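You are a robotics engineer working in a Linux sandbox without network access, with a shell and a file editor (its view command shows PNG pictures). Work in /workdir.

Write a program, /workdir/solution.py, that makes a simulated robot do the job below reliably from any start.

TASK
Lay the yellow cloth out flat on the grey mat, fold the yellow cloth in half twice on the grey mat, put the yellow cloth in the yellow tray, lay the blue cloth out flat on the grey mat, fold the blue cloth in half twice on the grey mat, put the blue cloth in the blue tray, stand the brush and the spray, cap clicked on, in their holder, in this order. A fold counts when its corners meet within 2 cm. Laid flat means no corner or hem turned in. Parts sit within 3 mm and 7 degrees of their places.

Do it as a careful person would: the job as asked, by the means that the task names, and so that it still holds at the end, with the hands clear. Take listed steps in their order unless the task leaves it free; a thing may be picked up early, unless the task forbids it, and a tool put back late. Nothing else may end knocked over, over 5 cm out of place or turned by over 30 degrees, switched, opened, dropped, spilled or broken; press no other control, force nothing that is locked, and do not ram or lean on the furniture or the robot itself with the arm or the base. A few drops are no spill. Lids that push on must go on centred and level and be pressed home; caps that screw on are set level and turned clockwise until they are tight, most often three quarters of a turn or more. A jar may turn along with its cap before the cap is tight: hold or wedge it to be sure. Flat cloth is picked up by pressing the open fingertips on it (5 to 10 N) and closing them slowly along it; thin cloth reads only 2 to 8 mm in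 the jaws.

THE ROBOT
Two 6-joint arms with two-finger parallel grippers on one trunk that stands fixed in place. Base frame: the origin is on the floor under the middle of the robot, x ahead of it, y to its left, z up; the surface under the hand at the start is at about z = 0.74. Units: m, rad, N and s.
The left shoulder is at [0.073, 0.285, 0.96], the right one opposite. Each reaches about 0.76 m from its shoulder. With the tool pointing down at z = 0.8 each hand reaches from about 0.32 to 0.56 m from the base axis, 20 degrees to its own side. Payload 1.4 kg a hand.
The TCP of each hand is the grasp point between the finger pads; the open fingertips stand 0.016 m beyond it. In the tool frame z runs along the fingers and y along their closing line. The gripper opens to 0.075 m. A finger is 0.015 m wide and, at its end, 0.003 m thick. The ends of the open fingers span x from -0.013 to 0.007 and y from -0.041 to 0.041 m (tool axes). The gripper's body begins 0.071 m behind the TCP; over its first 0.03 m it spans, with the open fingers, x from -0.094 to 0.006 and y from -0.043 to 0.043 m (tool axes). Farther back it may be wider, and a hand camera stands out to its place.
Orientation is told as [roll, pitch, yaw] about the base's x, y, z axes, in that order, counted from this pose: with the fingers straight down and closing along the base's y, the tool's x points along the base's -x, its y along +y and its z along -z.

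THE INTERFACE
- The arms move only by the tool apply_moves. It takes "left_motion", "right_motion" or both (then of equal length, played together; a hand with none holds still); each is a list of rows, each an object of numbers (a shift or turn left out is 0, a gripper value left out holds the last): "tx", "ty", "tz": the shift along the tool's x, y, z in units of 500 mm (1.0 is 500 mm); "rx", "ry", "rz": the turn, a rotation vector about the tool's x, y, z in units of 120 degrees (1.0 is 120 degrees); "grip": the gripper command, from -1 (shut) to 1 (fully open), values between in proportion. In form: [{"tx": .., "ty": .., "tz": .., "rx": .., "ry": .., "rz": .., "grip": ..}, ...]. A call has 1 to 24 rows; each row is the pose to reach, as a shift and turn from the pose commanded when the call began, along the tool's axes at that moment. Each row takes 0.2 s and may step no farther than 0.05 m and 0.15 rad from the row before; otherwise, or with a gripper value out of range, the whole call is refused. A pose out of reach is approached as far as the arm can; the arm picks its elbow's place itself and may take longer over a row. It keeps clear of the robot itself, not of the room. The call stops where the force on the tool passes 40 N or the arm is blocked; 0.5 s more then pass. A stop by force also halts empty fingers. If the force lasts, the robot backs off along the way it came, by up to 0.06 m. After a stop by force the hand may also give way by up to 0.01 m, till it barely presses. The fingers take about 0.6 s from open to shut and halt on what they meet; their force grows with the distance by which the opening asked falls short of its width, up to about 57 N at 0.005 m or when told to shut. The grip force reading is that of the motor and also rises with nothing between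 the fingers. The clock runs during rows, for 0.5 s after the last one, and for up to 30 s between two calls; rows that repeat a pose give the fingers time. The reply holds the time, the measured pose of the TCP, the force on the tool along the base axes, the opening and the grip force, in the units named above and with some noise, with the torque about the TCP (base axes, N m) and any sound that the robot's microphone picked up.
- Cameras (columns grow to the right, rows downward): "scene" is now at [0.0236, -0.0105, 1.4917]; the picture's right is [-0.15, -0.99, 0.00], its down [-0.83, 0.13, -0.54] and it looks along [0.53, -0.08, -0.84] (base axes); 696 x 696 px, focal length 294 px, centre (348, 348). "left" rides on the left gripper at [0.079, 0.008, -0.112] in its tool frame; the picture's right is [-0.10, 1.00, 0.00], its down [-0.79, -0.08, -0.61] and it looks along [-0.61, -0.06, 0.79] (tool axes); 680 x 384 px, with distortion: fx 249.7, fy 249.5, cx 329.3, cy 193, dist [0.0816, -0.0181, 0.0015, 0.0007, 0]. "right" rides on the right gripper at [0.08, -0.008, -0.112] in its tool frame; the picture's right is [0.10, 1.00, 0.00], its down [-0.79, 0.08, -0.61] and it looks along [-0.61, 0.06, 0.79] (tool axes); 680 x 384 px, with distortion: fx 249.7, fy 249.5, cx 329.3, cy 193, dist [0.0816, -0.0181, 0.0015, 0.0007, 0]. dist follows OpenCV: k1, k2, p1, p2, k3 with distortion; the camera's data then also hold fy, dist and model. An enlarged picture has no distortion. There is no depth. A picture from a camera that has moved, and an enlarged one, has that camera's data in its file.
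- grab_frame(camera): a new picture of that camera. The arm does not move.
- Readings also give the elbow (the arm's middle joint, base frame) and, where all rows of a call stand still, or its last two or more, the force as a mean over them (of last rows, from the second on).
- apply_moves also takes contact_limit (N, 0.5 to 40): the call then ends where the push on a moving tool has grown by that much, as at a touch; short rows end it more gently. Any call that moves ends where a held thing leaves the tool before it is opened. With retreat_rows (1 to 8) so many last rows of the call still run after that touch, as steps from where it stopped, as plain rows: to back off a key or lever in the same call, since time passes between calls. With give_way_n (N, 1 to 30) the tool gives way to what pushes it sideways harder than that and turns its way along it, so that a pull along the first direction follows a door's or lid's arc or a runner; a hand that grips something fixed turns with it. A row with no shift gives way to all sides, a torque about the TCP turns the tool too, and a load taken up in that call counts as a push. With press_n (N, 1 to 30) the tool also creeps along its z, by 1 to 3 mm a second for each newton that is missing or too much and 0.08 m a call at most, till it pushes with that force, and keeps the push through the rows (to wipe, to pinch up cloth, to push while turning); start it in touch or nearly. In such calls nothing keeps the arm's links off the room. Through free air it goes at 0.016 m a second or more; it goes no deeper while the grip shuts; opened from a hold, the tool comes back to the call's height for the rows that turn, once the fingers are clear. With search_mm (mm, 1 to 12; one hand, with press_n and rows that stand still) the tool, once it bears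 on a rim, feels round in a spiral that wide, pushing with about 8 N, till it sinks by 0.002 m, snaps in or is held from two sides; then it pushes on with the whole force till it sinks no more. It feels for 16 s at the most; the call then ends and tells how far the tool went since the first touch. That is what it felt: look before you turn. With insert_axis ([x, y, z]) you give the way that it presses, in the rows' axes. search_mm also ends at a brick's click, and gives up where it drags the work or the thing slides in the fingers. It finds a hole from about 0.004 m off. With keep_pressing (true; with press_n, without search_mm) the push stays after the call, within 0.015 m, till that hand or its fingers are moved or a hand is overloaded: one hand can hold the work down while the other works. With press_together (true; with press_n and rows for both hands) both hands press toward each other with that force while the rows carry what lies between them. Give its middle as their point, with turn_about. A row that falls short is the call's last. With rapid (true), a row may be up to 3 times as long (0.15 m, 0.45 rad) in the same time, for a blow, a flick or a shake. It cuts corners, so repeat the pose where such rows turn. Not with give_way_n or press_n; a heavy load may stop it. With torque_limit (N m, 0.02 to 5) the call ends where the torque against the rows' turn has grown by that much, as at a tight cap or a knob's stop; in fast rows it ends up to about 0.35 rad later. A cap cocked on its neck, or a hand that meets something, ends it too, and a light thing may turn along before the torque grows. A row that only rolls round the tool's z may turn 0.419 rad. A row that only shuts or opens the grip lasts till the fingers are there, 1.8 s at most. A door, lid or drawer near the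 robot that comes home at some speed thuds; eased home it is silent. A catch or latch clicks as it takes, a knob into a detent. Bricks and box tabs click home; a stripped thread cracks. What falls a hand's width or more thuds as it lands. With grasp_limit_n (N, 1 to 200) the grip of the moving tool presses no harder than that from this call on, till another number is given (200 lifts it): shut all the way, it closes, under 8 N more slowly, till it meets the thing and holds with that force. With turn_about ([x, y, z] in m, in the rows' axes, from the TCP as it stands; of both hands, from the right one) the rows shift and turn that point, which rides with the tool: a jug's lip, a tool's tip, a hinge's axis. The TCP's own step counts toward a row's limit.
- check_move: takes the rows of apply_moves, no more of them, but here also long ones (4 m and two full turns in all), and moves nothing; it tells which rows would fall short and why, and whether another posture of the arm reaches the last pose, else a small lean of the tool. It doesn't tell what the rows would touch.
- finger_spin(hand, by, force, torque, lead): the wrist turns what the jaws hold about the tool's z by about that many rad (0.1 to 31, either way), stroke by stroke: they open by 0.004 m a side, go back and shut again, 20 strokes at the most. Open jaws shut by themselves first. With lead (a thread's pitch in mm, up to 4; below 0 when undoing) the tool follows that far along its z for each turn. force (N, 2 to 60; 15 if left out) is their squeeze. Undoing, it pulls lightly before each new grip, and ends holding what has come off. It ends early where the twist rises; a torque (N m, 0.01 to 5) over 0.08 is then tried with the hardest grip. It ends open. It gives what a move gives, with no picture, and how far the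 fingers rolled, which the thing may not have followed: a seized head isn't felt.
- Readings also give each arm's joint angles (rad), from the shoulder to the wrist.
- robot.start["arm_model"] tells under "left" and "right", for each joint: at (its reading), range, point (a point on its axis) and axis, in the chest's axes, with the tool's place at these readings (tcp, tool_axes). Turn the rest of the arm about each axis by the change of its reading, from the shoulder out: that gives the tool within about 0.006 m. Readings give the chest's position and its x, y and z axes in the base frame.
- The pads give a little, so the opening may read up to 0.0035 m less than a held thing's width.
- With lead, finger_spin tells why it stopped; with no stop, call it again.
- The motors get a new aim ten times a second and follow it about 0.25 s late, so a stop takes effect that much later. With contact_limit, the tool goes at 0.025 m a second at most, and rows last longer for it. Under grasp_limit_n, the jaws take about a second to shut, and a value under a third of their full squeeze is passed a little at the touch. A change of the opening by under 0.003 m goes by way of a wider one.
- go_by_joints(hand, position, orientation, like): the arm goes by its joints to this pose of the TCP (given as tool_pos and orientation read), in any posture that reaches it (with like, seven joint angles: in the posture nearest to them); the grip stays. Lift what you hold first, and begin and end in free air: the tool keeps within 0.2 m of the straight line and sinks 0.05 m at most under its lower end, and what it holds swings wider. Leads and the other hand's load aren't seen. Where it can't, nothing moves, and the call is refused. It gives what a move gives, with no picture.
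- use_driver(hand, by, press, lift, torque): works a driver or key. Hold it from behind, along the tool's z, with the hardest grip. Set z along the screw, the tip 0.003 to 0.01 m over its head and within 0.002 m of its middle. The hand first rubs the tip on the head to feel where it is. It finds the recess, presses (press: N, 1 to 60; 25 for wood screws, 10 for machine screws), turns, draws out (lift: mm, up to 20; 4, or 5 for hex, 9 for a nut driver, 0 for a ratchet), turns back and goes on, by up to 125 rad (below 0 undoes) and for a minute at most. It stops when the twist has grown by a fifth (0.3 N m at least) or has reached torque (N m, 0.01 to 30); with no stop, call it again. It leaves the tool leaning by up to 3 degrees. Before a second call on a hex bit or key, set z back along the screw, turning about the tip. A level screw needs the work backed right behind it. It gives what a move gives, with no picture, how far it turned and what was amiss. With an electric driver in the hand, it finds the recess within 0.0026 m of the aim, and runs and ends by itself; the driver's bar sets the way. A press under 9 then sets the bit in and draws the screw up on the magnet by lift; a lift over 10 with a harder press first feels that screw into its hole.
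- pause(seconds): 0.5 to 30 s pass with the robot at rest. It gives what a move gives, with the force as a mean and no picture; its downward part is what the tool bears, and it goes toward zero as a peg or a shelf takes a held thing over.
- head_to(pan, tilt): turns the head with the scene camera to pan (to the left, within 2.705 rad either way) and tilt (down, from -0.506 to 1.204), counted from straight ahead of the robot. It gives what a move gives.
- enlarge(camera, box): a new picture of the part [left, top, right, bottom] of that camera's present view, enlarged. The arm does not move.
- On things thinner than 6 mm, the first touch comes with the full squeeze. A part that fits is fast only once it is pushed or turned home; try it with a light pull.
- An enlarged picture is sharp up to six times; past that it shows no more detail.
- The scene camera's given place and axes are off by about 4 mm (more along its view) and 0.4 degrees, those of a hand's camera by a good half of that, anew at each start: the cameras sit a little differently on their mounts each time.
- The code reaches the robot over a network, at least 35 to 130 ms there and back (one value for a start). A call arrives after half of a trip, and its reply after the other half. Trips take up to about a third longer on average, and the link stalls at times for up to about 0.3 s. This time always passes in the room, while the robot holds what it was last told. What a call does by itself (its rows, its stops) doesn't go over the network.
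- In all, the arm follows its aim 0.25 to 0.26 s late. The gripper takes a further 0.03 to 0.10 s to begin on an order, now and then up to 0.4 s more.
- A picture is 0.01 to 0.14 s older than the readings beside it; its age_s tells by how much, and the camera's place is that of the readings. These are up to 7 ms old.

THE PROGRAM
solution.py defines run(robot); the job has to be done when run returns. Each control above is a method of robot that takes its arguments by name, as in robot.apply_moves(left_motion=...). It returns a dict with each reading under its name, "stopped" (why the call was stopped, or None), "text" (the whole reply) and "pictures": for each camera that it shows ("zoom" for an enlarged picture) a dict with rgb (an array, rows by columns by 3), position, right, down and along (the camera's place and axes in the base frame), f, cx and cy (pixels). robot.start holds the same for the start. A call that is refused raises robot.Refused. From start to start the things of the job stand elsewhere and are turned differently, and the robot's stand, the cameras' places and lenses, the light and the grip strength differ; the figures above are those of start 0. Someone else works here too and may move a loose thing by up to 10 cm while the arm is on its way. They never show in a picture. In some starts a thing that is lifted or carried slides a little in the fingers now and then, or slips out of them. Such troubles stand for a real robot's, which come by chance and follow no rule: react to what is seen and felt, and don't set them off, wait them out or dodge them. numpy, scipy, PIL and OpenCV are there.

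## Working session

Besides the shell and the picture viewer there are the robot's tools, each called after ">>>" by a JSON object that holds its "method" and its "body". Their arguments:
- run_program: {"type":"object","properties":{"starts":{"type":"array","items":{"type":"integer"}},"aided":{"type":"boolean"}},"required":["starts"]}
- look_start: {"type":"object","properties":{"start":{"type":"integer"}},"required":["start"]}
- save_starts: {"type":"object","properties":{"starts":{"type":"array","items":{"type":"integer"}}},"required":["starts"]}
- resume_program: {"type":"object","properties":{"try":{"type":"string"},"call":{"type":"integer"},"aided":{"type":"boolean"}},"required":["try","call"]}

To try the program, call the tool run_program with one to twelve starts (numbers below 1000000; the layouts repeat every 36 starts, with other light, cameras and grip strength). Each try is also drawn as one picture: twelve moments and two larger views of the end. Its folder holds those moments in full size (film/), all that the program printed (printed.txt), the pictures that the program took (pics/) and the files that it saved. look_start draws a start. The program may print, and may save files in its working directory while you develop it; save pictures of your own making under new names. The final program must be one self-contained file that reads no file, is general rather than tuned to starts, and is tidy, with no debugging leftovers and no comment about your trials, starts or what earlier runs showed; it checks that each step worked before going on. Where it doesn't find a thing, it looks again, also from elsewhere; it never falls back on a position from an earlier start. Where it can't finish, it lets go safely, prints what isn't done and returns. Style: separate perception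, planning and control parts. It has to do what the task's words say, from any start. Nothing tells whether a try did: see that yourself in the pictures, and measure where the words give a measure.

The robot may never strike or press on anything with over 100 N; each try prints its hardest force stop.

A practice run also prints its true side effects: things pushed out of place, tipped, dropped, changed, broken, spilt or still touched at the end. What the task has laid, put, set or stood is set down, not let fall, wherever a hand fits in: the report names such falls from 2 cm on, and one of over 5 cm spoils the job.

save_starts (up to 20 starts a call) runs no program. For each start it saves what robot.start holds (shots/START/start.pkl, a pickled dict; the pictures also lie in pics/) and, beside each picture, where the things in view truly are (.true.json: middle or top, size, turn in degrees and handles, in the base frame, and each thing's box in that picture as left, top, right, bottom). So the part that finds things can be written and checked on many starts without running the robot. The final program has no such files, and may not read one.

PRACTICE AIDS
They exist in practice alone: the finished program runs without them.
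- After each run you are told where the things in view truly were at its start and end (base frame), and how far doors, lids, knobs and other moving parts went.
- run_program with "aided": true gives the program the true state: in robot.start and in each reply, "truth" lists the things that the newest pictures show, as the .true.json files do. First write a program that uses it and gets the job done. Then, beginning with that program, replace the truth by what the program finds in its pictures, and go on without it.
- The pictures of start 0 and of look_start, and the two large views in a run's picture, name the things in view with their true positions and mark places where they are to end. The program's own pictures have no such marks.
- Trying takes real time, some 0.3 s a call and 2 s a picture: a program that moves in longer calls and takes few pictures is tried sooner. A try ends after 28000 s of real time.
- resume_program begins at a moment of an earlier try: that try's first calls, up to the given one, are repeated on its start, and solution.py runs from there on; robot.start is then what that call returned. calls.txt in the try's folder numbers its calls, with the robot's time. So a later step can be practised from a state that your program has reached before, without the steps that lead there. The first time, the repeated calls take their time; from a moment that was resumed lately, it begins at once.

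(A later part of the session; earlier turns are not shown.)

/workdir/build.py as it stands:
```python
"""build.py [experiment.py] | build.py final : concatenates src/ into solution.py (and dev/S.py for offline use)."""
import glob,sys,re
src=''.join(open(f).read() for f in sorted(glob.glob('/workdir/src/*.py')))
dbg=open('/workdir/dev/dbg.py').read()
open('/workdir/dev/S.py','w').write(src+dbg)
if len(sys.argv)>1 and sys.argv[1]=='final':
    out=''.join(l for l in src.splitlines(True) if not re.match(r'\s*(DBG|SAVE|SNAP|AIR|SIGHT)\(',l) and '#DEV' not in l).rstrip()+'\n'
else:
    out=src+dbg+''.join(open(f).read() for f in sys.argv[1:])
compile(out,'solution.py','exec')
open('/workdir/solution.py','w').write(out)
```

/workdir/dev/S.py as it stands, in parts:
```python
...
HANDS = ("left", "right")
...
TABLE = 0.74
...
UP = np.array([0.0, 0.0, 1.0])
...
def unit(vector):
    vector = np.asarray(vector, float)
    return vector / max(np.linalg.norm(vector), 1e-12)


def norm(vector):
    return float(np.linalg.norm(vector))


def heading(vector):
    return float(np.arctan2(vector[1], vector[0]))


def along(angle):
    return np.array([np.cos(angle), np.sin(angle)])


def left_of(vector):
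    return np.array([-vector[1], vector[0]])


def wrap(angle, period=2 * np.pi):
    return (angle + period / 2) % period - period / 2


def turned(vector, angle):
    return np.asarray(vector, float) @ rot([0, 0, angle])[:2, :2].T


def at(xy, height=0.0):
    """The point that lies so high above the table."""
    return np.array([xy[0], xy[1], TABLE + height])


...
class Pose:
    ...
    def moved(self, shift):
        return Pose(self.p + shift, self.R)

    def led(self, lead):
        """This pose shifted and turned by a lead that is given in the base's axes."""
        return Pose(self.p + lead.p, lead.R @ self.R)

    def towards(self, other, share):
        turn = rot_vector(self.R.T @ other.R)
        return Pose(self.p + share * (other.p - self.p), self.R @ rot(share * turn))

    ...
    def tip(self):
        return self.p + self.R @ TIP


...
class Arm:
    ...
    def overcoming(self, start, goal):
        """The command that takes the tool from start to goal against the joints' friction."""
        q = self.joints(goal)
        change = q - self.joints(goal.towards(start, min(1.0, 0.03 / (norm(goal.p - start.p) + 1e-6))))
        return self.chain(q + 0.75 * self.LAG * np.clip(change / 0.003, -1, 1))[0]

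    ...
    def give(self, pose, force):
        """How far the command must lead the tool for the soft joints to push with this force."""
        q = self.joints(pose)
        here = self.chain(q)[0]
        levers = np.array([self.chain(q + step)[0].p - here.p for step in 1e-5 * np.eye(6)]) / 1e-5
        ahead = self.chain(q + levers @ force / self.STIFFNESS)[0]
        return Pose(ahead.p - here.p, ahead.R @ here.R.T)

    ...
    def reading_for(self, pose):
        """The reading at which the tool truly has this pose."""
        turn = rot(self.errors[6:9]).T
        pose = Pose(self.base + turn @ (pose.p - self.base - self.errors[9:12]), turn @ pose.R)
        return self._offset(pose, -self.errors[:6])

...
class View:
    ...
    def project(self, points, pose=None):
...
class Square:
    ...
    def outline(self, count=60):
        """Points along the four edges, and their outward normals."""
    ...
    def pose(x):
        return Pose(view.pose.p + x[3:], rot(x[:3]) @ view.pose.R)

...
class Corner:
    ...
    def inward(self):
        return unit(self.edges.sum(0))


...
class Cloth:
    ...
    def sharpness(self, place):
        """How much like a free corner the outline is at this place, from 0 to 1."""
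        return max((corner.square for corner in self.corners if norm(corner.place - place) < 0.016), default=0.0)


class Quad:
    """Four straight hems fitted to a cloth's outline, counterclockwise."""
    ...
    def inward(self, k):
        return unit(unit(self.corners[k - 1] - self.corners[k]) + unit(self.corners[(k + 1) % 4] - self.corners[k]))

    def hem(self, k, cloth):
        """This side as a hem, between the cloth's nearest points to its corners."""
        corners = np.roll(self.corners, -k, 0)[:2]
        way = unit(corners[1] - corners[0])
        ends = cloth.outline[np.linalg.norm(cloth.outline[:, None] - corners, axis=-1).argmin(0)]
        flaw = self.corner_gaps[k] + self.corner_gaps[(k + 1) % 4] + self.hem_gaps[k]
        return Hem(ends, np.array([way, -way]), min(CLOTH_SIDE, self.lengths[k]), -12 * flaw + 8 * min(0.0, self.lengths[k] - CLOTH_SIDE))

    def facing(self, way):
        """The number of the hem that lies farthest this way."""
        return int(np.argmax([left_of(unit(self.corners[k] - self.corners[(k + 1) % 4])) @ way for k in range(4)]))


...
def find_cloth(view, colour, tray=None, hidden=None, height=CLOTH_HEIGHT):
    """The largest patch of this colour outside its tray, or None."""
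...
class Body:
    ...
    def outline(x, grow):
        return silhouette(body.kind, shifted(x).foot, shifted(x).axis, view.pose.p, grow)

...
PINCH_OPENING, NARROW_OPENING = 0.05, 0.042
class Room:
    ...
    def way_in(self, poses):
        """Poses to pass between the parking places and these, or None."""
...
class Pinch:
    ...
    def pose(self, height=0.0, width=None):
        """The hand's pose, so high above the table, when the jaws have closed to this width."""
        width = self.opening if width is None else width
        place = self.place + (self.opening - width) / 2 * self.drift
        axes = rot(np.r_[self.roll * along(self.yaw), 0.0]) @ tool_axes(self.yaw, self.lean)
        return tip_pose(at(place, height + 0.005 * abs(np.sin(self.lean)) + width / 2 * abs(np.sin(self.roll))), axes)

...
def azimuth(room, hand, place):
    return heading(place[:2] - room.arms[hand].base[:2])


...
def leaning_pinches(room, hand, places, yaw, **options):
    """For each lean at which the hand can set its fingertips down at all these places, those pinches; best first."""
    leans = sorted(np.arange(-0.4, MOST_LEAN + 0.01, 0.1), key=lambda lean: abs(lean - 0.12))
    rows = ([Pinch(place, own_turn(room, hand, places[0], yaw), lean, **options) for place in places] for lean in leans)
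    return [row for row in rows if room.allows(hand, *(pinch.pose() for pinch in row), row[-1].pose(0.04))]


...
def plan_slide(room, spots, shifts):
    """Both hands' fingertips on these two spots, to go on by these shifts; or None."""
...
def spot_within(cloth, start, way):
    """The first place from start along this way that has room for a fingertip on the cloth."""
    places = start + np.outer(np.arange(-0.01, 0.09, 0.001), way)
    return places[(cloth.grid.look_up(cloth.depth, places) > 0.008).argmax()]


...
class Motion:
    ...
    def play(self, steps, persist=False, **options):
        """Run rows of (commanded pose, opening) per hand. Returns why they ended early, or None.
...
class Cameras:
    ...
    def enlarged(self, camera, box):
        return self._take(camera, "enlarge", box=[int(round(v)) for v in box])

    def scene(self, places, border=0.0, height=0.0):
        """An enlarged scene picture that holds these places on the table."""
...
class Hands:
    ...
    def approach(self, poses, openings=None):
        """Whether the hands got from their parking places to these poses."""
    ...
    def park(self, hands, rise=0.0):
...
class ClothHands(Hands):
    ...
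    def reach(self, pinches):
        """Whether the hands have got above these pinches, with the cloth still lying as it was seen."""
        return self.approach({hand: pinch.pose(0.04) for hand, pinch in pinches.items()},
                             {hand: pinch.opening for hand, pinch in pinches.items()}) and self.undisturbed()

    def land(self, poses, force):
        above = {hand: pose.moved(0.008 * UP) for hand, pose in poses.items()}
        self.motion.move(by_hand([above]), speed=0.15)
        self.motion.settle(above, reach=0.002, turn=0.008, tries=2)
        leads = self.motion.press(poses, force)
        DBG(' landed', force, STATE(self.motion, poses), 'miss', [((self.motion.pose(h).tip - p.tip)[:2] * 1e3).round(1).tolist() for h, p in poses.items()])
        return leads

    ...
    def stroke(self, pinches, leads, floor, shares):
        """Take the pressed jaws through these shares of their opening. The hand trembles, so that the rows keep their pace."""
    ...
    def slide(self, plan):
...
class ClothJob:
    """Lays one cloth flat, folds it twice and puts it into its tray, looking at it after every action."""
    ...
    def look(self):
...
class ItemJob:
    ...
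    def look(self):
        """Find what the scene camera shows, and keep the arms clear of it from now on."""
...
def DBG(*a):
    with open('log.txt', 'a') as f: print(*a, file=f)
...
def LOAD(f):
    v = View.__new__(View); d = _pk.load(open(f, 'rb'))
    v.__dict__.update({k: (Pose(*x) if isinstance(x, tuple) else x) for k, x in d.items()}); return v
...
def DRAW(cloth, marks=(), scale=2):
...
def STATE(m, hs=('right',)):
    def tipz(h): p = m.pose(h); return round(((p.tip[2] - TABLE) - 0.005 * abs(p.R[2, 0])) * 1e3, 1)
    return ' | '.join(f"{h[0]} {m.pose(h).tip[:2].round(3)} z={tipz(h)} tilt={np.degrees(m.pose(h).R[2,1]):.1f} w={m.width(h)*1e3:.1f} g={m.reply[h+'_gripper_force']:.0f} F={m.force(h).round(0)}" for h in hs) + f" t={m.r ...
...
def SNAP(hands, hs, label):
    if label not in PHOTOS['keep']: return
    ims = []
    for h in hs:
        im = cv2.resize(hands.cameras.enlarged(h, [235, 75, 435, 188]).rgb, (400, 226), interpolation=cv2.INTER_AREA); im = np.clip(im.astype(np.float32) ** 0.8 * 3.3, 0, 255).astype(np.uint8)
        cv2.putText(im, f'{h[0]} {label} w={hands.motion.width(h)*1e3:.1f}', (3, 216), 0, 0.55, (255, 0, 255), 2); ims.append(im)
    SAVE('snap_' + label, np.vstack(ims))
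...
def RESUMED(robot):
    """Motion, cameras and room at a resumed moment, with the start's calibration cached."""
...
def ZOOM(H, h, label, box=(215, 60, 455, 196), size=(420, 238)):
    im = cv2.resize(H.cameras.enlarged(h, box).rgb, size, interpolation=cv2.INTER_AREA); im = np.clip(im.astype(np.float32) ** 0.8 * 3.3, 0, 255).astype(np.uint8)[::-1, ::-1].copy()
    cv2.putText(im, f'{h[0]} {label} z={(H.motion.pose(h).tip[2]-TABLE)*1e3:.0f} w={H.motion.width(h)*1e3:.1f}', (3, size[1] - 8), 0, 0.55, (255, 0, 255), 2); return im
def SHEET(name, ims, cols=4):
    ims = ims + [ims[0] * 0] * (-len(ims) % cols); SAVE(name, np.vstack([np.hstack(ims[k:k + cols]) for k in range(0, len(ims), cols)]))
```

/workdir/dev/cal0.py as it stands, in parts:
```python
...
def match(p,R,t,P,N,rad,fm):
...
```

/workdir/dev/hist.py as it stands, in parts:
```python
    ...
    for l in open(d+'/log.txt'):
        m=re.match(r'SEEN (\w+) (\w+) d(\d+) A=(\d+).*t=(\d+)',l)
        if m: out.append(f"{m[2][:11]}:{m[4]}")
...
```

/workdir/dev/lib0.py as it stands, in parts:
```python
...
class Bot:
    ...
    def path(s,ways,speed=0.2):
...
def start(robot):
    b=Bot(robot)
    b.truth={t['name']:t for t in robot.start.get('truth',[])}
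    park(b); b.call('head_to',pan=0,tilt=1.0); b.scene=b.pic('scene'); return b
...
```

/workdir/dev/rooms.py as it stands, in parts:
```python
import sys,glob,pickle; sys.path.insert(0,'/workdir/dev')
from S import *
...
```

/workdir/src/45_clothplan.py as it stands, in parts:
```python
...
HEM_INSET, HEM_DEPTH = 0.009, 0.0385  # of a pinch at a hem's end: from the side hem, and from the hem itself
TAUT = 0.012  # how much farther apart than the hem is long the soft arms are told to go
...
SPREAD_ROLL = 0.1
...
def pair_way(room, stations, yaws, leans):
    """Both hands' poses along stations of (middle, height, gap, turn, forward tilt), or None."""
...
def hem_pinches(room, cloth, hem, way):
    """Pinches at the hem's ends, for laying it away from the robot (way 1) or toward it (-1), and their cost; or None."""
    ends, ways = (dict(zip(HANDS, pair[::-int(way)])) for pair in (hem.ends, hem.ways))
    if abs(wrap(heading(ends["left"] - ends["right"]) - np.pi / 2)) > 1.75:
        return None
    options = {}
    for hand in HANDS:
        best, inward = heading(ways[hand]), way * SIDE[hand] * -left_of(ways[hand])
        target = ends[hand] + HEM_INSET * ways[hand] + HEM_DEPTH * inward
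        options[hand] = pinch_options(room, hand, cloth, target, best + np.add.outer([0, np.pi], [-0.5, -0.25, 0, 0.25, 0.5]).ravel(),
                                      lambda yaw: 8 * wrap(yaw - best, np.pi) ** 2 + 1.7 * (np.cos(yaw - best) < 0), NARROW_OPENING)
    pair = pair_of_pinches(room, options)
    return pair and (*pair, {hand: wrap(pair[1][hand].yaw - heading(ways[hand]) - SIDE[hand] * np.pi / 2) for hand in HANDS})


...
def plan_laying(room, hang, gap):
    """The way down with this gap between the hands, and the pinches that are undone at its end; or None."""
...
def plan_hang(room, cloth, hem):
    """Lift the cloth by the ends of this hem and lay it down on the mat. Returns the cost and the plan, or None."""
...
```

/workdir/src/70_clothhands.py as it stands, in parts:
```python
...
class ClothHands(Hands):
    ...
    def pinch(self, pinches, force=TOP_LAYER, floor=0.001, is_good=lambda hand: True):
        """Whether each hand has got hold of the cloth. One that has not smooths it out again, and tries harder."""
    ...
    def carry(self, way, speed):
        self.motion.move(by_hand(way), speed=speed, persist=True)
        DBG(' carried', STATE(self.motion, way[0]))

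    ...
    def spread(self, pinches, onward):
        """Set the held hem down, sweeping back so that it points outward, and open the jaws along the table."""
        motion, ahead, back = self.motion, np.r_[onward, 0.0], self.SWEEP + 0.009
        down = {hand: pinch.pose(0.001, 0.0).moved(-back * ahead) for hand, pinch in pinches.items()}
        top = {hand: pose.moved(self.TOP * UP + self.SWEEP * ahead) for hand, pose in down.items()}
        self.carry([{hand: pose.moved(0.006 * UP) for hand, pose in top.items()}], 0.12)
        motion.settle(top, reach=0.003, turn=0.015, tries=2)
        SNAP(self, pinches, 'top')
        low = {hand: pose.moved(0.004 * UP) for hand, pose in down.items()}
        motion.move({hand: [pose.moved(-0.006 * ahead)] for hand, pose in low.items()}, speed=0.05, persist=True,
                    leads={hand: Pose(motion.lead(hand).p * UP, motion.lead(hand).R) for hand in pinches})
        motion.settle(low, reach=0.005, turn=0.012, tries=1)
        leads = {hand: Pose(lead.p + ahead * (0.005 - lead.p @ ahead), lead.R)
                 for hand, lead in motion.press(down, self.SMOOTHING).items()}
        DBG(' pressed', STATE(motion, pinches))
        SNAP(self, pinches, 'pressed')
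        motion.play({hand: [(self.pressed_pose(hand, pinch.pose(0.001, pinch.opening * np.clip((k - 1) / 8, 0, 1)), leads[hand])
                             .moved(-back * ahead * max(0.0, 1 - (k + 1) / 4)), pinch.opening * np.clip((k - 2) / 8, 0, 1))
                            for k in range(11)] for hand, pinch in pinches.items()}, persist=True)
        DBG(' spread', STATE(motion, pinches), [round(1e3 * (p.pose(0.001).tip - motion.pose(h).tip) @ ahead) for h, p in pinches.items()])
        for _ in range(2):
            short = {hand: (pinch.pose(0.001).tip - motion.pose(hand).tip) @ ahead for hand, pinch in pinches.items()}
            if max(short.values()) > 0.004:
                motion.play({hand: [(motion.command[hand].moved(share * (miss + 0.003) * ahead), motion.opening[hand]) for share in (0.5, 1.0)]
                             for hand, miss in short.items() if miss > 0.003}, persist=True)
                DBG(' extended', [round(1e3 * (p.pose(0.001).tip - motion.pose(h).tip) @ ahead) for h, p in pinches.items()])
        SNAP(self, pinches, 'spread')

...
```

View /tmp/a.jpg

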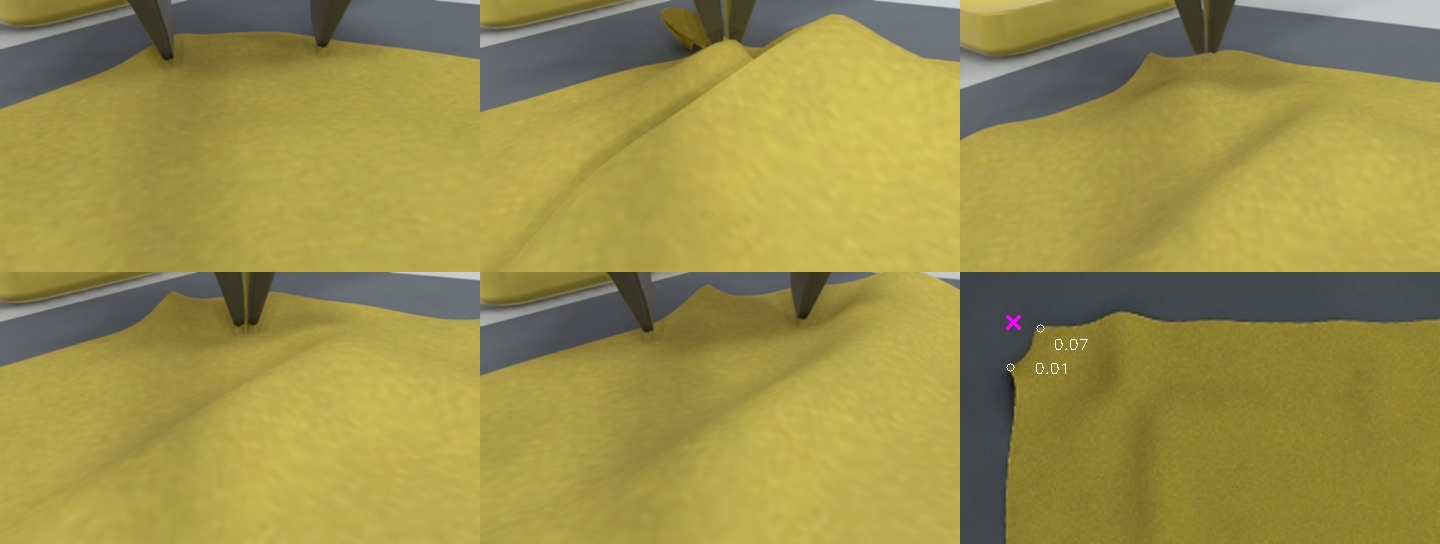

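```bash
cd /workdir; diff src_bak3/70_clothhands.py src/70_clothhands.py | cut -c1-190; diff src_bak3/45_clothplan.py src/45_clothplan.py | grep -n -A3 -B3 "HEM_\|SPREAD\|spreading" | cut -c1-190 | head -70
```

```text
64,65c64,65
<         flaps = flap_lengths(view, self.colour, pinch.place, pinch.yaw)
<         DBG(' flaps', hand, (flaps * 1e3).round(), pinch.place.round(4).tolist(), round(pinch.yaw, 3))
---
>         flaps = flap_lengths(view, self.colour, self.motion.pose(hand).tip[:2], pinch.yaw)
>         DBG(' flaps', hand, (flaps * 1e3).round(), self.motion.pose(hand).tip[:2].round(4).tolist(), round(pinch.yaw, 3))
67c67
<         return flaps.sum() < CLOTH_SIDE - pinch.opening / 2
---
>         return flaps.sum() < CLOTH_SIDE - 0.016 and np.ptp(flaps) < 0.017
95a96
>         SNAP(self, pinches, 'pressed')
99c100,106
<         DBG(' spread', STATE(motion, pinches))
---
>         DBG(' spread', STATE(motion, pinches), [round(1e3 * (p.pose(0.001).tip - motion.pose(h).tip) @ ahead) for h, p in pinches.items()])
>         for _ in range(2):
>             short = {hand: (pinch.pose(0.001).tip - motion.pose(hand).tip) @ ahead for hand, pinch in pinches.items()}
>             if max(short.values()) > 0.004:
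>                 motion.play({hand: [(motion.command[hand].moved(share * (miss + 0.003) * ahead), motion.opening[hand]) for share in (0.5, 1.0)]
>                              for hand, miss in short.items() if miss > 0.003}, persist=True)
>                 DBG(' extended', [round(1e3 * (p.pose(0.001).tip - motion.pose(h).tip) @ ahead) for h, p in pinches.items()])
156,159c163,164
<         if doubled:
<             held = self.pinch(plan.pinches, self.ALL_LAYERS, 0.002, lambda hand: self.has_all_layers(hand, plan.pinches[hand]))
<         else:
<             held = self.pinch(plan.pinches)
---
>         force, floor = (self.ALL_LAYERS, 0.002) if doubled else (self.TOP_LAYER, 0.001)
>         held = self.pinch(plan.pinches, force, floor, lambda hand: self.has_all_layers(hand, plan.pinches[hand]))
165a171,172
>             self.carry(down[:-2], 0.11); SNAP(self, plan.pinches, 'low'); down = down[-2:]  #DEV
>             self.carry(down[:1], 0.11); SNAP(self, plan.pinches, 'dragged'); down = down[-1:]  #DEV
1-5c5
2:< HEM_INSET = 0.009  # of the outer fingertip from both hems at a corner
3----
4:> HEM_INSET, HEM_DEPTH = 0.009, 0.0385  # of a pinch at a hem's end: from the side hem, and from the hem itself
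5-8a9,10
6:> SPREAD_ROLL = 0.1
7-> UNHOOK = (0.09, 0.06)
8-9a12,13
9-> ANGLES = [60, 70, 80, 120, 110, 100, 50, 90]
--
29----
30->     return (pinches["left"].place + pinches["right"].place) / 2, height, norm(across), wrap(heading(across) - np.pi / 2), 0.0
31-84c88
32:<         target = ends[hand] + HEM_INSET * ways[hand] + (HEM_INSET + PINCH_OPENING / 2) * inward
33----
34:>         target = ends[hand] + HEM_INSET * ways[hand] + HEM_DEPTH * inward
35-86c90
36-<                                       lambda yaw: 8 * wrap(yaw - best, np.pi) ** 2 + 1.7 * (np.cos(yaw - best) < 0))
37----
--
39-95c99
40-<     rows = leaning_pinches(room, hand, [inner - 0.035 * onward, end], yaw, anchor=anchor)
41----
42:>     rows = leaning_pinches(room, hand, [inner - 0.035 * onward, end], yaw, anchor=anchor, roll=anchor * SPREAD_ROLL)
43-110c114
44:<     plans, length = [], CLOTH_SIDE - HEM_INSET - PINCH_OPENING
45----
46:>     plans, length = [], CLOTH_SIDE - HEM_DEPTH - NARROW_OPENING / 2
47-129c133
48-<     return pair_way(room, hang.stations(gap) + [(hang.end, 0.012, gap, 0.0)], hang.yaws, dict.fromkeys(HANDS, 0.1))
49----
```

```bash
cd /workdir; python3 - <<'E'
p='src/45_clothplan.py'; s=open(p).read()
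s=s.replace("HEM_INSET, HEM_DEPTH = 0.009, 0.0385  # of a pinch at a hem's end: from the side hem, and from the hem itself","HEM_INSET = 0.009  # of the outer fingertip from both hems at a corner")
s=s.replace("SPREAD_ROLL = 0.1\n","").replace(", roll=anchor * SPREAD_ROLL","")
s=s.replace("HEM_DEPTH * inward","(HEM_INSET + PINCH_OPENING / 2) * inward").replace("(np.cos(yaw - best) < 0), NARROW_OPENING)","(np.cos(yaw - best) < 0))")
s=s.replace("CLOTH_SIDE - HEM_DEPTH - NARROW_OPENING / 2","CLOTH_SIDE - HEM_INSET - PINCH_OPENING")
open(p,'w').write(s)
p='src/70_clothhands.py'; s=open(p).read()
a=s.index("        for _ in range(2):\n            short ="); b=s.index("        SNAP(self, pinches, 'spread')")
s=s[:a]+s[b:]
open(p,'w').write(s)
E
cat > dev/e20.py <<'E'
def DEV_HOOK(job): pass
def run(robot):
    try:
        m, c, room = RESUMED(robot)
        job = ClothJob(m, c, room, 'yellow', 1); job.look(); H = job.hands; q = job.quad
        plan = plan_hang(room, job.cloth, q.hem(q.facing(np.array([-1.0, 0])), job.cloth))[1]
        ims = []
        def pic(label, p=None):
            p = m.pose('left').tip - [0, 0, 0.17] if p is None else p
            px = c.wide['scene'].project(p); im = c.enlarged('scene', [*(px - 58), *(px + 58)]).rgb[198:498, 148:548]
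            im = np.clip(im.astype(np.float32) ** 0.8 * 3.3, 0, 255).astype(np.uint8)
            cv2.putText(im, f"{label} z={(m.pose('left').tip[2] - TABLE) * 1e3:.0f}", (3, 290), 0, 0.6, (255, 0, 255), 2); ims.append(im)
        H.pinch(plan.pinches); y = plan.end[1]; L = plan.length
        def go(*xs, speed=0.15):
            H.carry(pair_way(room, [(np.array([x, y]), z, plan.gap + TAUT, 0.0, 0.0) for x, z in xs], plan.yaws, dict.fromkeys(HANDS, 0.1)), speed)
        go((0.45, 0.05), (0.5, 0.15), (0.5, L + 0.04)); pic('top')
        go((0.52, L + 0.006), (0.57, L - 0.022)); pic('touch', at([0.54, y + 0.11]))
        go((0.66, L - 0.08)); pic('lying', at([0.56, y + 0.11]))
        go((0.70, L - 0.12)); pic('lying', at([0.56, y + 0.11]))
        go((0.72, L - 0.05)); H.carry(plan.way[-1:], 0.15); pic('top')
        gap = min(plan.gap + 0.004, H.gap() - 0.002)
        way, pinches = plan_laying(room, plan, gap) or plan_laying(room, plan, plan.gap)
        H.carry(way, 0.16); H.spread(pinches, plan.onward); H.park(HANDS, 0.05)
        job.look(); ims.append(cv2.resize(DRAW(job.cloth), (400, 300)))
    except Exception:
        import traceback; DBG(traceback.format_exc())
    SHEET('lifted', ims, 3)
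E
python3 build.py dev/e20.py; python3 -c "import solution"
```

```text
(no output)
```

>>> {"method": "resume_program", "body": {"try": "034_start2", "call": 89}}

```text
start 2: the program ran to its end; ended at 164 s after 36 calls; force stops 0; side effects: none; picture: runs/040_start2/film.png
truly, at the start (base frame, m): yellow cloth middle [0.459, 0.367, 0.754]; grey mat top [0.533, 0.11, 0.74], turned -90.0 degrees; yellow tray top [0.673, 0.382, 0.744], turned -90.0 degrees; blue cloth middle [0.456, -0.201, 0.755]; blue tray top [0.673, -0.162, 0.744], turned -90.0 degrees; screen spray middle [0.468, -0.334, 0.786], turned -16.0 degrees; dust brush middle [0.409, -0.401, 0.787], turned -177.0 degrees; spray cap middle [0.392, -0.275, 0.754], turned 106.0 degrees; blue tray middle [0.673, -0.162, 0.75], turned -90.0 degrees
truly, at the end (base frame, m): yellow cloth middle [0.545, 0.094, 0.741]; grey mat top [0.533, 0.11, 0.74], turned -90.0 degrees; yellow tray top [0.673, 0.382, 0.744], turned -90.0 degrees; blue cloth middle [0.456, -0.201, 0.755]; blue tray top [0.673, -0.162, 0.744], turned -90.0 degrees; screen spray middle [0.468, -0.334, 0.786], turned -16.0 degrees; dust brush middle [0.409, -0.401, 0.787], turned -177.0 degrees; spray cap middle [0.392, -0.275, 0.754], turned 106.0 degrees
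```

```bash
cd /workdir; tail -4 runs/040_start2/log.txt; cp runs/040_start2/d*_lifted.jpg /tmp/a.jpg
```

```text
 carried l [0.475 0.21 ] z=23.1 tilt=-0.3 w=1.9 g=55 F=[ 8. -2. -3.] | r [ 0.477 -0.019] z=27.9 tilt=-0.4 w=1.8 g=55 F=[ 6.  2. -0.] t=152.4 #27
 pressed l [0.488 0.21 ] z=0.9 tilt=-0.3 w=1.9 g=55 F=[-5.  0.  5.] | r [ 0.491 -0.018] z=3.0 tilt=-0.6 w=1.8 g=55 F=[7. 4. 4.] t=156.4 #31
 spread l [0.468 0.212] z=2.0 tilt=3.3 w=50.1 g=0 F=[ 5. -1.  8.] | r [ 0.45 -0.02] z=2.1 tilt=-1.1 w=50.3 g=0 F=[3. 1. 3.] t=159.2 #32 [27, 9]
SEEN yellow heap d004 A=642 len [254, 252, 253, 257] cgap [1, 0, 16, 3] hgap 1 tips [1.0, 1.0, 0.0, 1.0] over -21 [#36 t=163.8 real=129]
```

View /tmp/a.jpg

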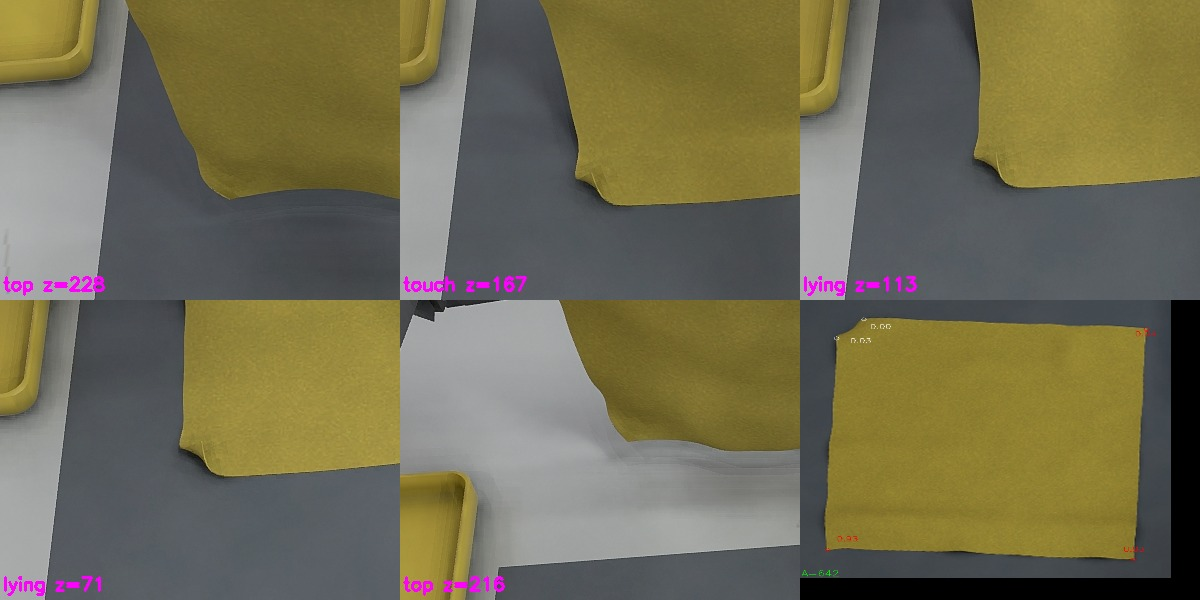

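```bash
cd /workdir; python3 - <<'E'
import cv2,glob,numpy as np
a=cv2.imread(glob.glob('runs/040_start2/d*_lifted.jpg')[0])
cs=[a[150:230,170:270],a[150:230,550:650],a[125:205,950:1050],a[410:490,155:255]]
b=cv2.imread(glob.glob('runs/038_start2/d004*.jpg')[0]); print(b.shape)
cs=[cv2.resize(x,(400,320),interpolation=cv2.INTER_CUBIC) for x in cs]
fs=sorted(glob.glob('runs/038_start2/pics/*zoom*.png')); z=cv2.imread(fs[-1])
cv2.imwrite('/tmp/a.jpg',np.hstack([np.vstack([np.hstack(cs[:2]),np.hstack(cs[2:])]),cv2.resize(z,(640,640))]))
E
```

```text
(724, 724, 3)
```

View /tmp/a.jpg

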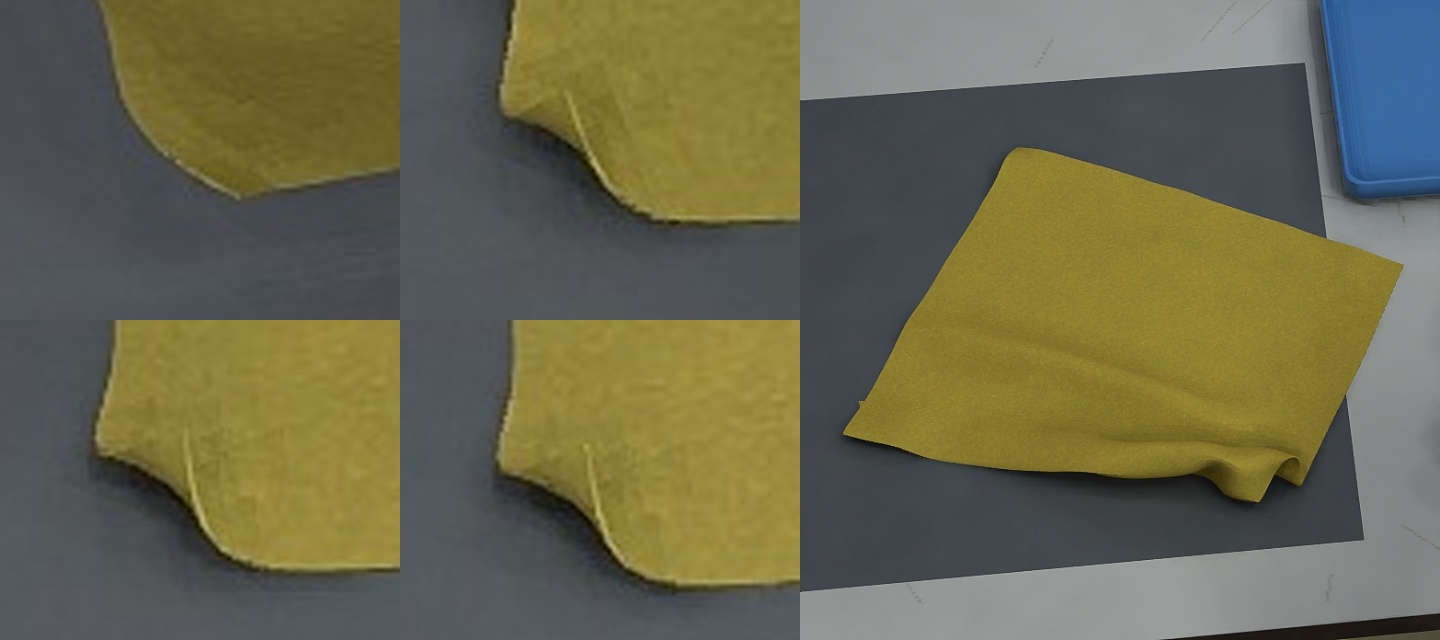

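```bash
cd /workdir; cat > dev/e20.py <<'E'
def DEV_HOOK(job): pass
BOX = (235, 75, 435, 188)
def near(room, places, yaws, opening, anchor=0.0):
    o = [(abs(wrap(p.yaw - azimuth(room, h, places[0]))) + 2 * abs(p.lean - 0.1), h, p) for h in HANDS for y in yaws for p, *_ in leaning_pinches(room, h, places, y, opening=opening, anchor=anchor)]
    return next((h, p) for _, h, p in sorted(o, key=lambda x: x[0]) if room.way_in({h: p.pose(0.04)}) is not None)
def corner_pic(job, corner, label):
    v = job.cameras.scene(corner, 0.03); px = v.project(at(corner)).astype(int)
    im = cv2.resize(v.rgb[max(px[1] - 50, 0):px[1] + 86, max(px[0] - 80, 0):px[0] + 160], (420, 238)); cv2.putText(im, label, (3, 230), 0, 0.6, (255, 0, 255), 2); return im
def rub(job, hand, pinch, moves, ims, force=5.0):
    H, m = job.hands, job.hands.motion; arm = m.arms[hand]; pose = pinch.pose(0.001)
    H.reach({hand: pinch}); H.land({hand: pose}, force); ims.append(ZOOM(H, hand, 'landed', BOX)); here = pose
    for shift in moves:
        there = here.moved(np.r_[shift, 0]); start = m.command[hand]
        end = arm.overcoming(arm.reading_for(here), arm.reading_for(there)).led(arm.give(here, force * (0.8 * unit(np.r_[shift, 0]) - 1.5 * UP)))
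        m.play({hand: [(start.towards(end, min(1.0, (k + 1) / 6)), pinch.opening) for k in range(7)]}, persist=True); here = there
        DBG(' rub', STATE(m, [hand])); ims.append(ZOOM(H, hand, 'rubbed', BOX))
    H.park([hand], 0.04)
def inout(job, corner, inward, ims):
    hand, pinch = near(job.room, [corner + 0.02 * inward], heading(inward) + np.array([np.pi, np.pi - 0.5, np.pi - 1.0]), 0.0)
    rub(job, hand, pinch, [0.025 * inward, -0.028 * inward], ims)
def widen(job, corner, inward, ims):
    H, m = job.hands, job.hands.motion
    hand, pinch = near(job.room, [corner + 0.021 * inward], heading(inward) + np.array([0, np.pi]), 0.05); plan = {hand: pinch}; DBG(plan)
    H.approach({hand: pinch.pose(0.04)}, {hand: 0.018}); leads = H.land({hand: pinch.pose(0.001)}, 8.0); ims.append(ZOOM(H, hand, 'landed', BOX))
    H.stroke(plan, leads, 0.001, np.linspace(0.45, 0.7, 3)); ims.append(ZOOM(H, hand, 'opened', BOX))
    H.stroke(plan, leads, 0.001, np.linspace(0.8, 1.0, 3)); ims.append(ZOOM(H, hand, 'opened', BOX))
    H.park([hand], 0.04)
def gather(job, corner, inward, ims):
    H, m = job.hands, job.hands.motion
    hand, pinch = near(job.room, [corner + 0.028 * inward], heading(inward) + np.array([1, -1]) * np.pi / 2, 0.042)
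    pinch.anchor = np.sign(left_of(along(pinch.yaw)) @ inward); pinch.roll = 0.03 * pinch.anchor; plan = {hand: pinch}; DBG(plan)
    H.reach(plan); leads = H.land({hand: pinch.pose(0.001)}, 6.0); ims.append(ZOOM(H, hand, 'landed', BOX))
    H.stroke(plan, leads, 0.001, H.SHUT); ims.append(ZOOM(H, hand, 'closed', BOX))
    H.stroke(plan, leads, 0.001, H.OPEN); ims.append(ZOOM(H, hand, 'opened', BOX))
    H.park([hand], 0.04)
def side(job, corner, inward, ims):
    way = turned(inward, np.pi / 4)
    hand, pinch = near(job.room, [corner + 0.021 * inward], heading(inward) + np.array([np.pi, np.pi - 0.5, np.pi - 1.0]), 0.0)
    rub(job, hand, pinch, [0.018 * left_of(inward), -0.018 * left_of(inward)], ims)
def run(robot):
    ims = []
    try:
        m, c, room = RESUMED(robot)
        job = ClothJob(m, c, room, 'yellow', 1); job.look(); q = job.quad
        k = q.facing(np.array([-1.0, 0])); spots = [spot_within(job.cloth, q.corners[j], q.inward(j)) for j in (k, (k + 1) % 4)]
        job.hands.slide(plan_slide(room, spots, [np.array([-0.07, 0.0])] * 2)); job.look()
        for remedy in (widen, inout, gather, side):
            q = job.quad; k = int(np.argmax(q.corners @ [1, 1])); corner, inward = q.corners[k], q.inward(k)
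            remedy(job, corner, inward, ims); job.last = remedy.__name__
            job.look(); ims.append(corner_pic(job, corner, remedy.__name__))
    except Exception:
        import traceback; DBG(traceback.format_exc())
    SHEET('lifted', ims, 4)
E
python3 build.py dev/e20.py; python3 -c "import solution"
```

```text
(no output)
```

>>> {"method": "resume_program", "body": {"try": "034_start2", "call": 89}}

```text
start 2: the program ran to its end; ended at 201 s after 75 calls; force stops 0; side effects: none; picture: runs/041_start2/film.png
truly, at the start (base frame, m): yellow cloth middle [0.459, 0.367, 0.754]; grey mat top [0.533, 0.11, 0.74], turned -90.0 degrees; yellow tray top [0.673, 0.382, 0.744], turned -90.0 degrees; blue cloth middle [0.456, -0.201, 0.755]; blue tray top [0.673, -0.162, 0.744], turned -90.0 degrees; screen spray middle [0.468, -0.334, 0.786], turned -16.0 degrees; dust brush middle [0.409, -0.401, 0.787], turned -177.0 degrees; spray cap middle [0.392, -0.275, 0.754], turned 106.0 degrees; blue tray middle [0.673, -0.162, 0.75], turned -90.0 degrees
truly, at the end (base frame, m): yellow cloth middle [0.458, 0.101, 0.741]; grey mat top [0.533, 0.11, 0.74], turned -90.0 degrees; yellow tray top [0.673, 0.382, 0.744], turned -90.0 degrees; blue cloth middle [0.456, -0.201, 0.755]; blue tray top [0.673, -0.162, 0.744], turned -90.0 degrees; screen spray middle [0.468, -0.334, 0.786], turned -16.0 degrees; dust brush middle [0.409, -0.401, 0.787], turned -177.0 degrees; spray cap middle [0.392, -0.275, 0.754], turned 106.0 degrees
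```

```bash
cd /workdir; grep -v landed runs/041_start2/log.txt | cut -c1-200| tail -16; cp runs/041_start2/d*_lifted.jpg /tmp/a.jpg
```

```text
/workdir/runs/041_start2 Square(middle=array([0.5372, 0.1072]), yaw=0.0) [#5 t=125.9 real=5]
 TRAY yellow [0.142 0.273] 1.0
SEEN yellow heap d002 A=639 len [257, 255, 249, 252] cgap [1, 3, 0, 16] hgap 2 tips [1.0, 1.0, 1.0, 0.0] over -17 [#7 t=125.9 real=9]
 slid l [0.335 0.204] z=0.3 tilt=0.2 w=0.1 g=38 F=[ 5.  1. 11.] | r [ 0.336 -0.025] z=-0.2 tilt=0.4 w=0.2 g=42 F=[ 2. -0. 10.] t=137.0 #13 [[-65.0, -2.0], [-71.0, 5.0]] [[-70.0, 0.0], [-70.0, 0.0]]
SEEN yellow heap d004 A=638 len [253, 252, 253, 253] cgap [1, 3, 1, 16] hgap 4 tips [1.0, 1.0, 1.0, 0.0] over 49 [#18 t=142.3 real=38]
{'left': Pinch(place=array([0.5625, 0.2038]), yaw=np.float64(0.7977366705572423), lean=np.float64(0.2999999999999998), opening=0.05, anchor=0.0, roll=0.0)}
SEEN yellow widen d006 A=636 len [254, 249, 253, 256] cgap [2, 0, 17, 1] hgap 2 tips [1.0, 1.0, 0.0, 1.0] over 42 [#30 t=154.8 real=65]
 rub l [0.55  0.175] z=1.3 tilt=0.0 w=0.2 g=42 F=[ 6.  1. 10.] t=163.8 #38
 rub l [0.576 0.211] z=1.6 tilt=0.8 w=0.2 g=42 F=[-8. -1.  8.] t=165.9 #40
SEEN yellow inout d008 A=638 len [254, 254, 250, 254] cgap [3, 1, 15, 1] hgap 2 tips [1.0, 1.0, 0.0, 1.0] over 37 [#45 t=170.2 real=97]
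{'left': Pinch(place=array([0.566 , 0.2033]), yaw=np.float64(-0.7848323136130058), lean=np.float64(0.2999999999999998), opening=0.042, anchor=np.float64(-1.0), roll=np.float64(-0.03))}
SEEN yellow gather d010 A=634 len [251, 251, 254, 255] cgap [2, 1, 25, 1] hgap 10 tips [1.0, 1.0, 0.0, 1.0] over 34 [#59 t=185.2 real=129]
 rub l [0.577 0.206] z=0.6 tilt=1.2 w=0.3 g=42 F=[-8.  5.  9.] t=194.1 #67
 rub l [0.575 0.213] z=-0.4 tilt=0.7 w=0.3 g=43 F=[-3. -2.  9.] t=196.2 #69
SEEN yellow side d012 A=634 len [251, 251, 253, 255] cgap [2, 1, 25, 1] hgap 10 tips [1.0, 1.0, 0.0, 1.0] over 33 [#74 t=200.7 real=157]
```

View /tmp/a.jpg

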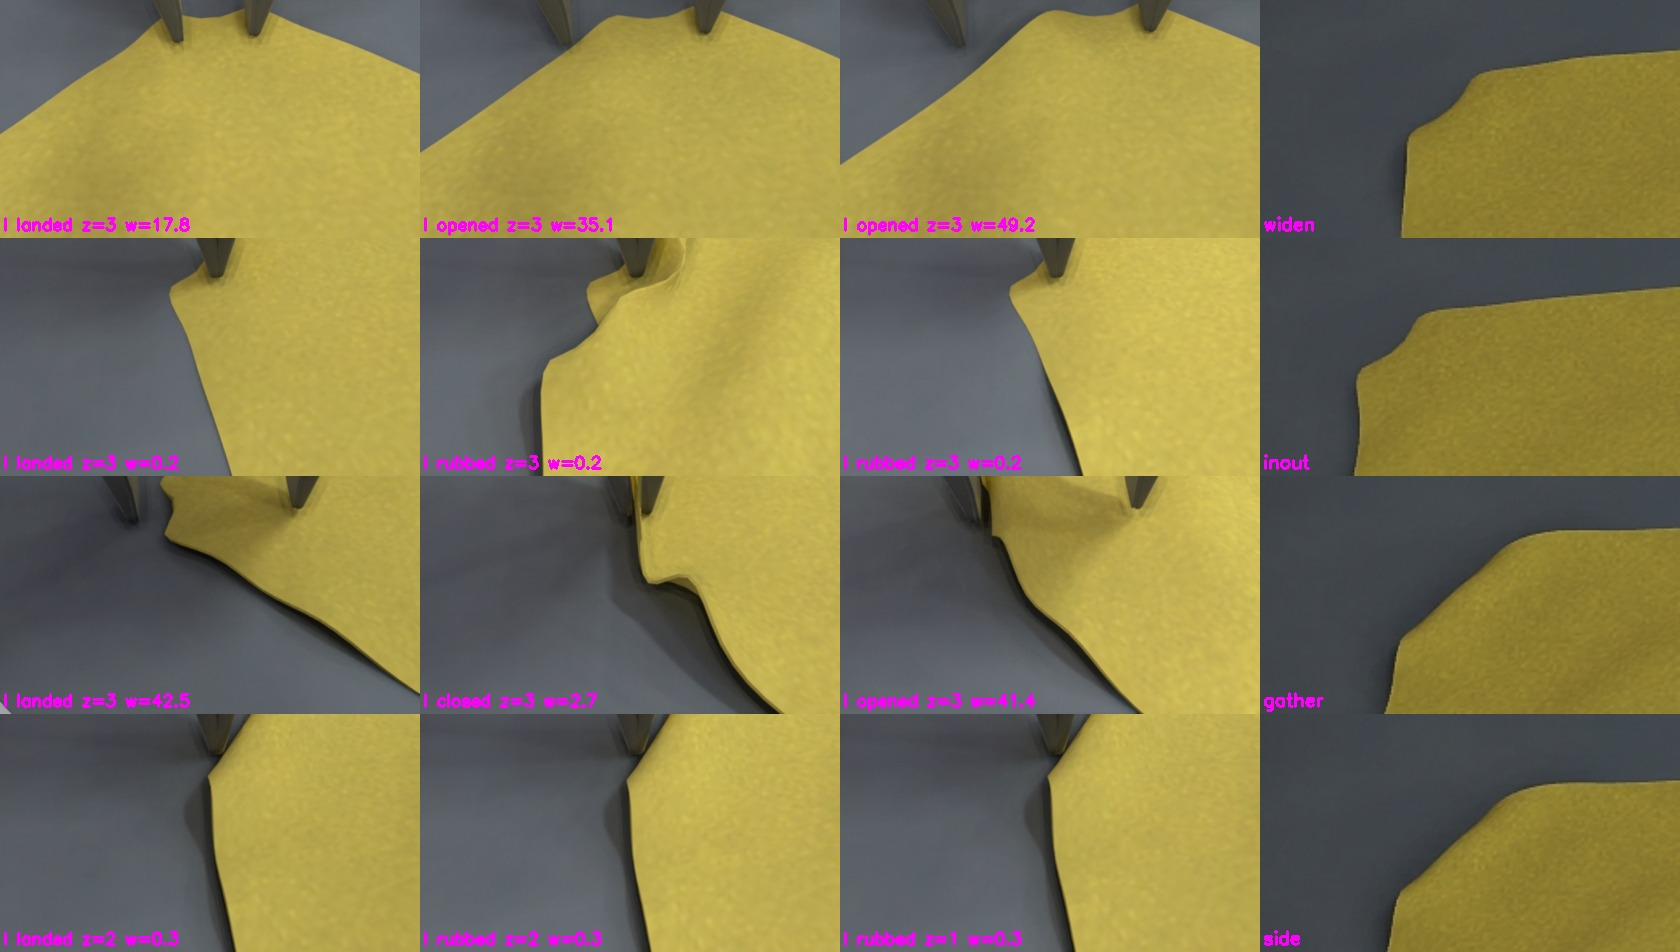

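```bash
cd /workdir; cat dev/rooms.py; cat > dev/notch.py <<'E'
import sys,glob,re,os; sys.path.insert(0,'/workdir/dev')
from S import *
def kinds(cl,q):
    out=''
    for k in np.argsort([wrap(heading(c-q.middle)) for c in q.corners]):
        c,inw=q.corners[k],q.inward(k); g=q.corner_gaps[k]
        if cl.sharpness(c)>0.25 and g<10e-3: out+='.'; continue
        pts=cl.outline[np.linalg.norm(cl.outline-c,axis=1)<0.04]
        if len(pts)<5: out+='?'; continue
        u=(pts-c)@left_of(inw); v=(pts-c)@inw
        hull=cv2.convexHull(pts.astype(np.float32)); mid=abs(u)<0.008
        conc=max([cv2.pointPolygonTest(hull,(float(x),float(y)),True) for x,y in pts[mid]],default=0)
        out+='N' if 0.009<g<0.021 and conc>0.0012 else 'F' if g>0.009 else 'r'
    return out
for run in sys.argv[1:]:
  for d in sorted(glob.glob(f'/workdir/runs/{run}_start*')):
    row=[]
    for l in open(d+'/log.txt'):
        m=re.match(r'SEEN (\w+) (\w+) d(\d+) A=(\d+)',l)
        if not m: continue
        if int(m[4])<540: row.append(m[2][:4]+':-'); continue
        f=glob.glob(f'{d}/d{int(m[3])-1:03d}_*.pk')
        cl=find_cloth(LOAD(f[0]),m[1]) if f else None
        row.append(m[2].replace('corner_','')[:4]+':'+(kinds(cl,Quad(cl)) if cl and cl.area>0.05 else '-'))
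    if any('N' in r.split(':')[1] for r in row): print(d.split('/')[-1],' '.join(row))
E
python3 build.py; python3 dev/notch.py 030 031 032 033 034
```

```text
import sys,glob,pickle; sys.path.insert(0,'/workdir/dev')
from S import *
class _M: pass
def room_of(run,things=True):
    d=pickle.load(open(f'/workdir/runs/{run}/cal.pk','rb')); arms={h:Arm(h) for h in HANDS}
    for h in HANDS: arms[h].errors=d[h]
    room=Room(arms,Square(*d['mat']))
    room.trays={c:Square(room.mat.place([0.14,s*0.272]),0.0) for c,s in (('yellow',1),('blue',-1))}
    if things:
        for c,t in room.trays.items(): room.things[c+' tray']=rim_balls(t)
        j=ItemJob.__new__(ItemJob); j.room=room; j.holder=None; j.bodies={}; j.view=LOAD(sorted(glob.glob(f'/workdir/runs/{run}/d*_items.pk'))[0]); j.note(j.view); j.enter()
    return room
def cloth_of(f):
    v=LOAD(f); col='yellow' if colour_mask(v,'yellow').sum()>colour_mask(v,'blue').sum() else 'blue'; c=find_cloth(v,col); return c,Quad(c)
030_start0 heap:N... heap:-
031_start0 heap:N... heap:N...
032_start0 heap:N... stre:N... lift:...F stre:.... hang:.... fold:- drag:- hang:-
033_start0 heap:- drag:- stre:NF.. stre:NF.. lift:F... hang:.... fold:- fold:- span:- drag:- hang:- hang:- span:- hang:-
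033_start1 heap:- drag:.NF. hang:r..r hang:.... stre:.... fold:- span:- hang:- hang:- drag:- hang:- hang:F... fold:- fold:-
033_start10 heap:- drag:- drag:- hang:...N lift:.... hang:.... stre:.... lift:.N.. lift:.... hang:.N.. lift:.F.. hang:.F.. fold:- fold:-
033_start12 heap:- drag:.N.. hang:.... fold:- fold:- hang:- hang:- span:- hang:..F. stre:..F. fold:- fold:- fold:-
033_start2 heap:- drag:.N.N shif:...N hang:- span:- hang:- drag:- drag:- span:- hang:- hang:- drag:- span:- hang:.Frr hang:-
033_start4 heap:- drag:rNF. hang:.... fold:- fold:- hang:- hang:- hang:- span:- hang:...F fold:- fold:-
033_start5 heap:- drag:- drag:.FFN stre:.N.N shif:.N.N stre:.N.N lift:.N.N lift:.N.N hang:NF.. span:- drag:- drag:- span:- drag:- span:-
033_start6 heap:- drag:.... hang:..rN stre:..rF drag:- span:- span:- drag:- span:- drag:- span:- drag:- span:-
033_start7 heap:- drag:- hang:N... stre:.... hang:..N. hang:r.F. stre:..F. lift:..N. hang:..F. hang:.... stre:..N. hang:..F. stre:..N. fold:- fold:-
033_start9 heap:- drag:.FFN hang:.N.N lift:.N.F pull:.N.r stre:.N.N lift:.N.N lift:.N.N lift:.... hang:.... shif:.... fold:- fold:-
034_start0 heap:- drag:F... stre:- stre:FN.. stre:F... stre:NF.. stre:NF.. hang:F... stre:F... stre:F... hang:F.N. stre:F.rF stre:..rF hang:...r
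034_start12 heap:- drag:.N.. stre:.... hang:r..r stre:r... hang:.F.N stre:...N lift:...N pull:...N lift:...N hang:.r.. stre:.r.. stre:.r.. lift:.r.. pull:.r.. lift:.r.. lift:.r.. lift:.r.. lift:.r..
034_start2 heap:- drag:.N.N shif:...N hang:..N. lift:..N. pull:..N. lift:..N. hang:F.Nr hang:..N. stre:..N. lift:..N. pull:F.N. lift:F.N. hang:-
034_start25 heap:- unho:- unho:- drag:- hang:- hang:- stre:- stre:- hang:N..F stre:F..F pull:...F lift:...F lift:F..F fold:-
034_start5 heap:- heap:- drag:.F.N stre:.N.N lift:.N.N lift:.F.N hang:...N lift:...N lift:...N hang:...N lift:...N fold:- hang:-
034_start6 heap:- drag:- stre:.FN. hang:- stre:- hang:- stre:- hang:- stre:- stre:- hang:..r. stre:..r. hang:- stre:-
034_start7 heap:- drag:- hang:- stre:- hang:N.F. stre:- stre:- lift:N.F. pull:N... stre:Nr.. lift:F... hang:- hang:-
034_start9 heap:- drag:- hang:Fr.F hang:.N.. stre:.N.. stre:.N.. lift:.F.. lift:.F.. hang:.F.r stre:.F.. lift:.F.. lift:.F.. fold:- fold:-
```

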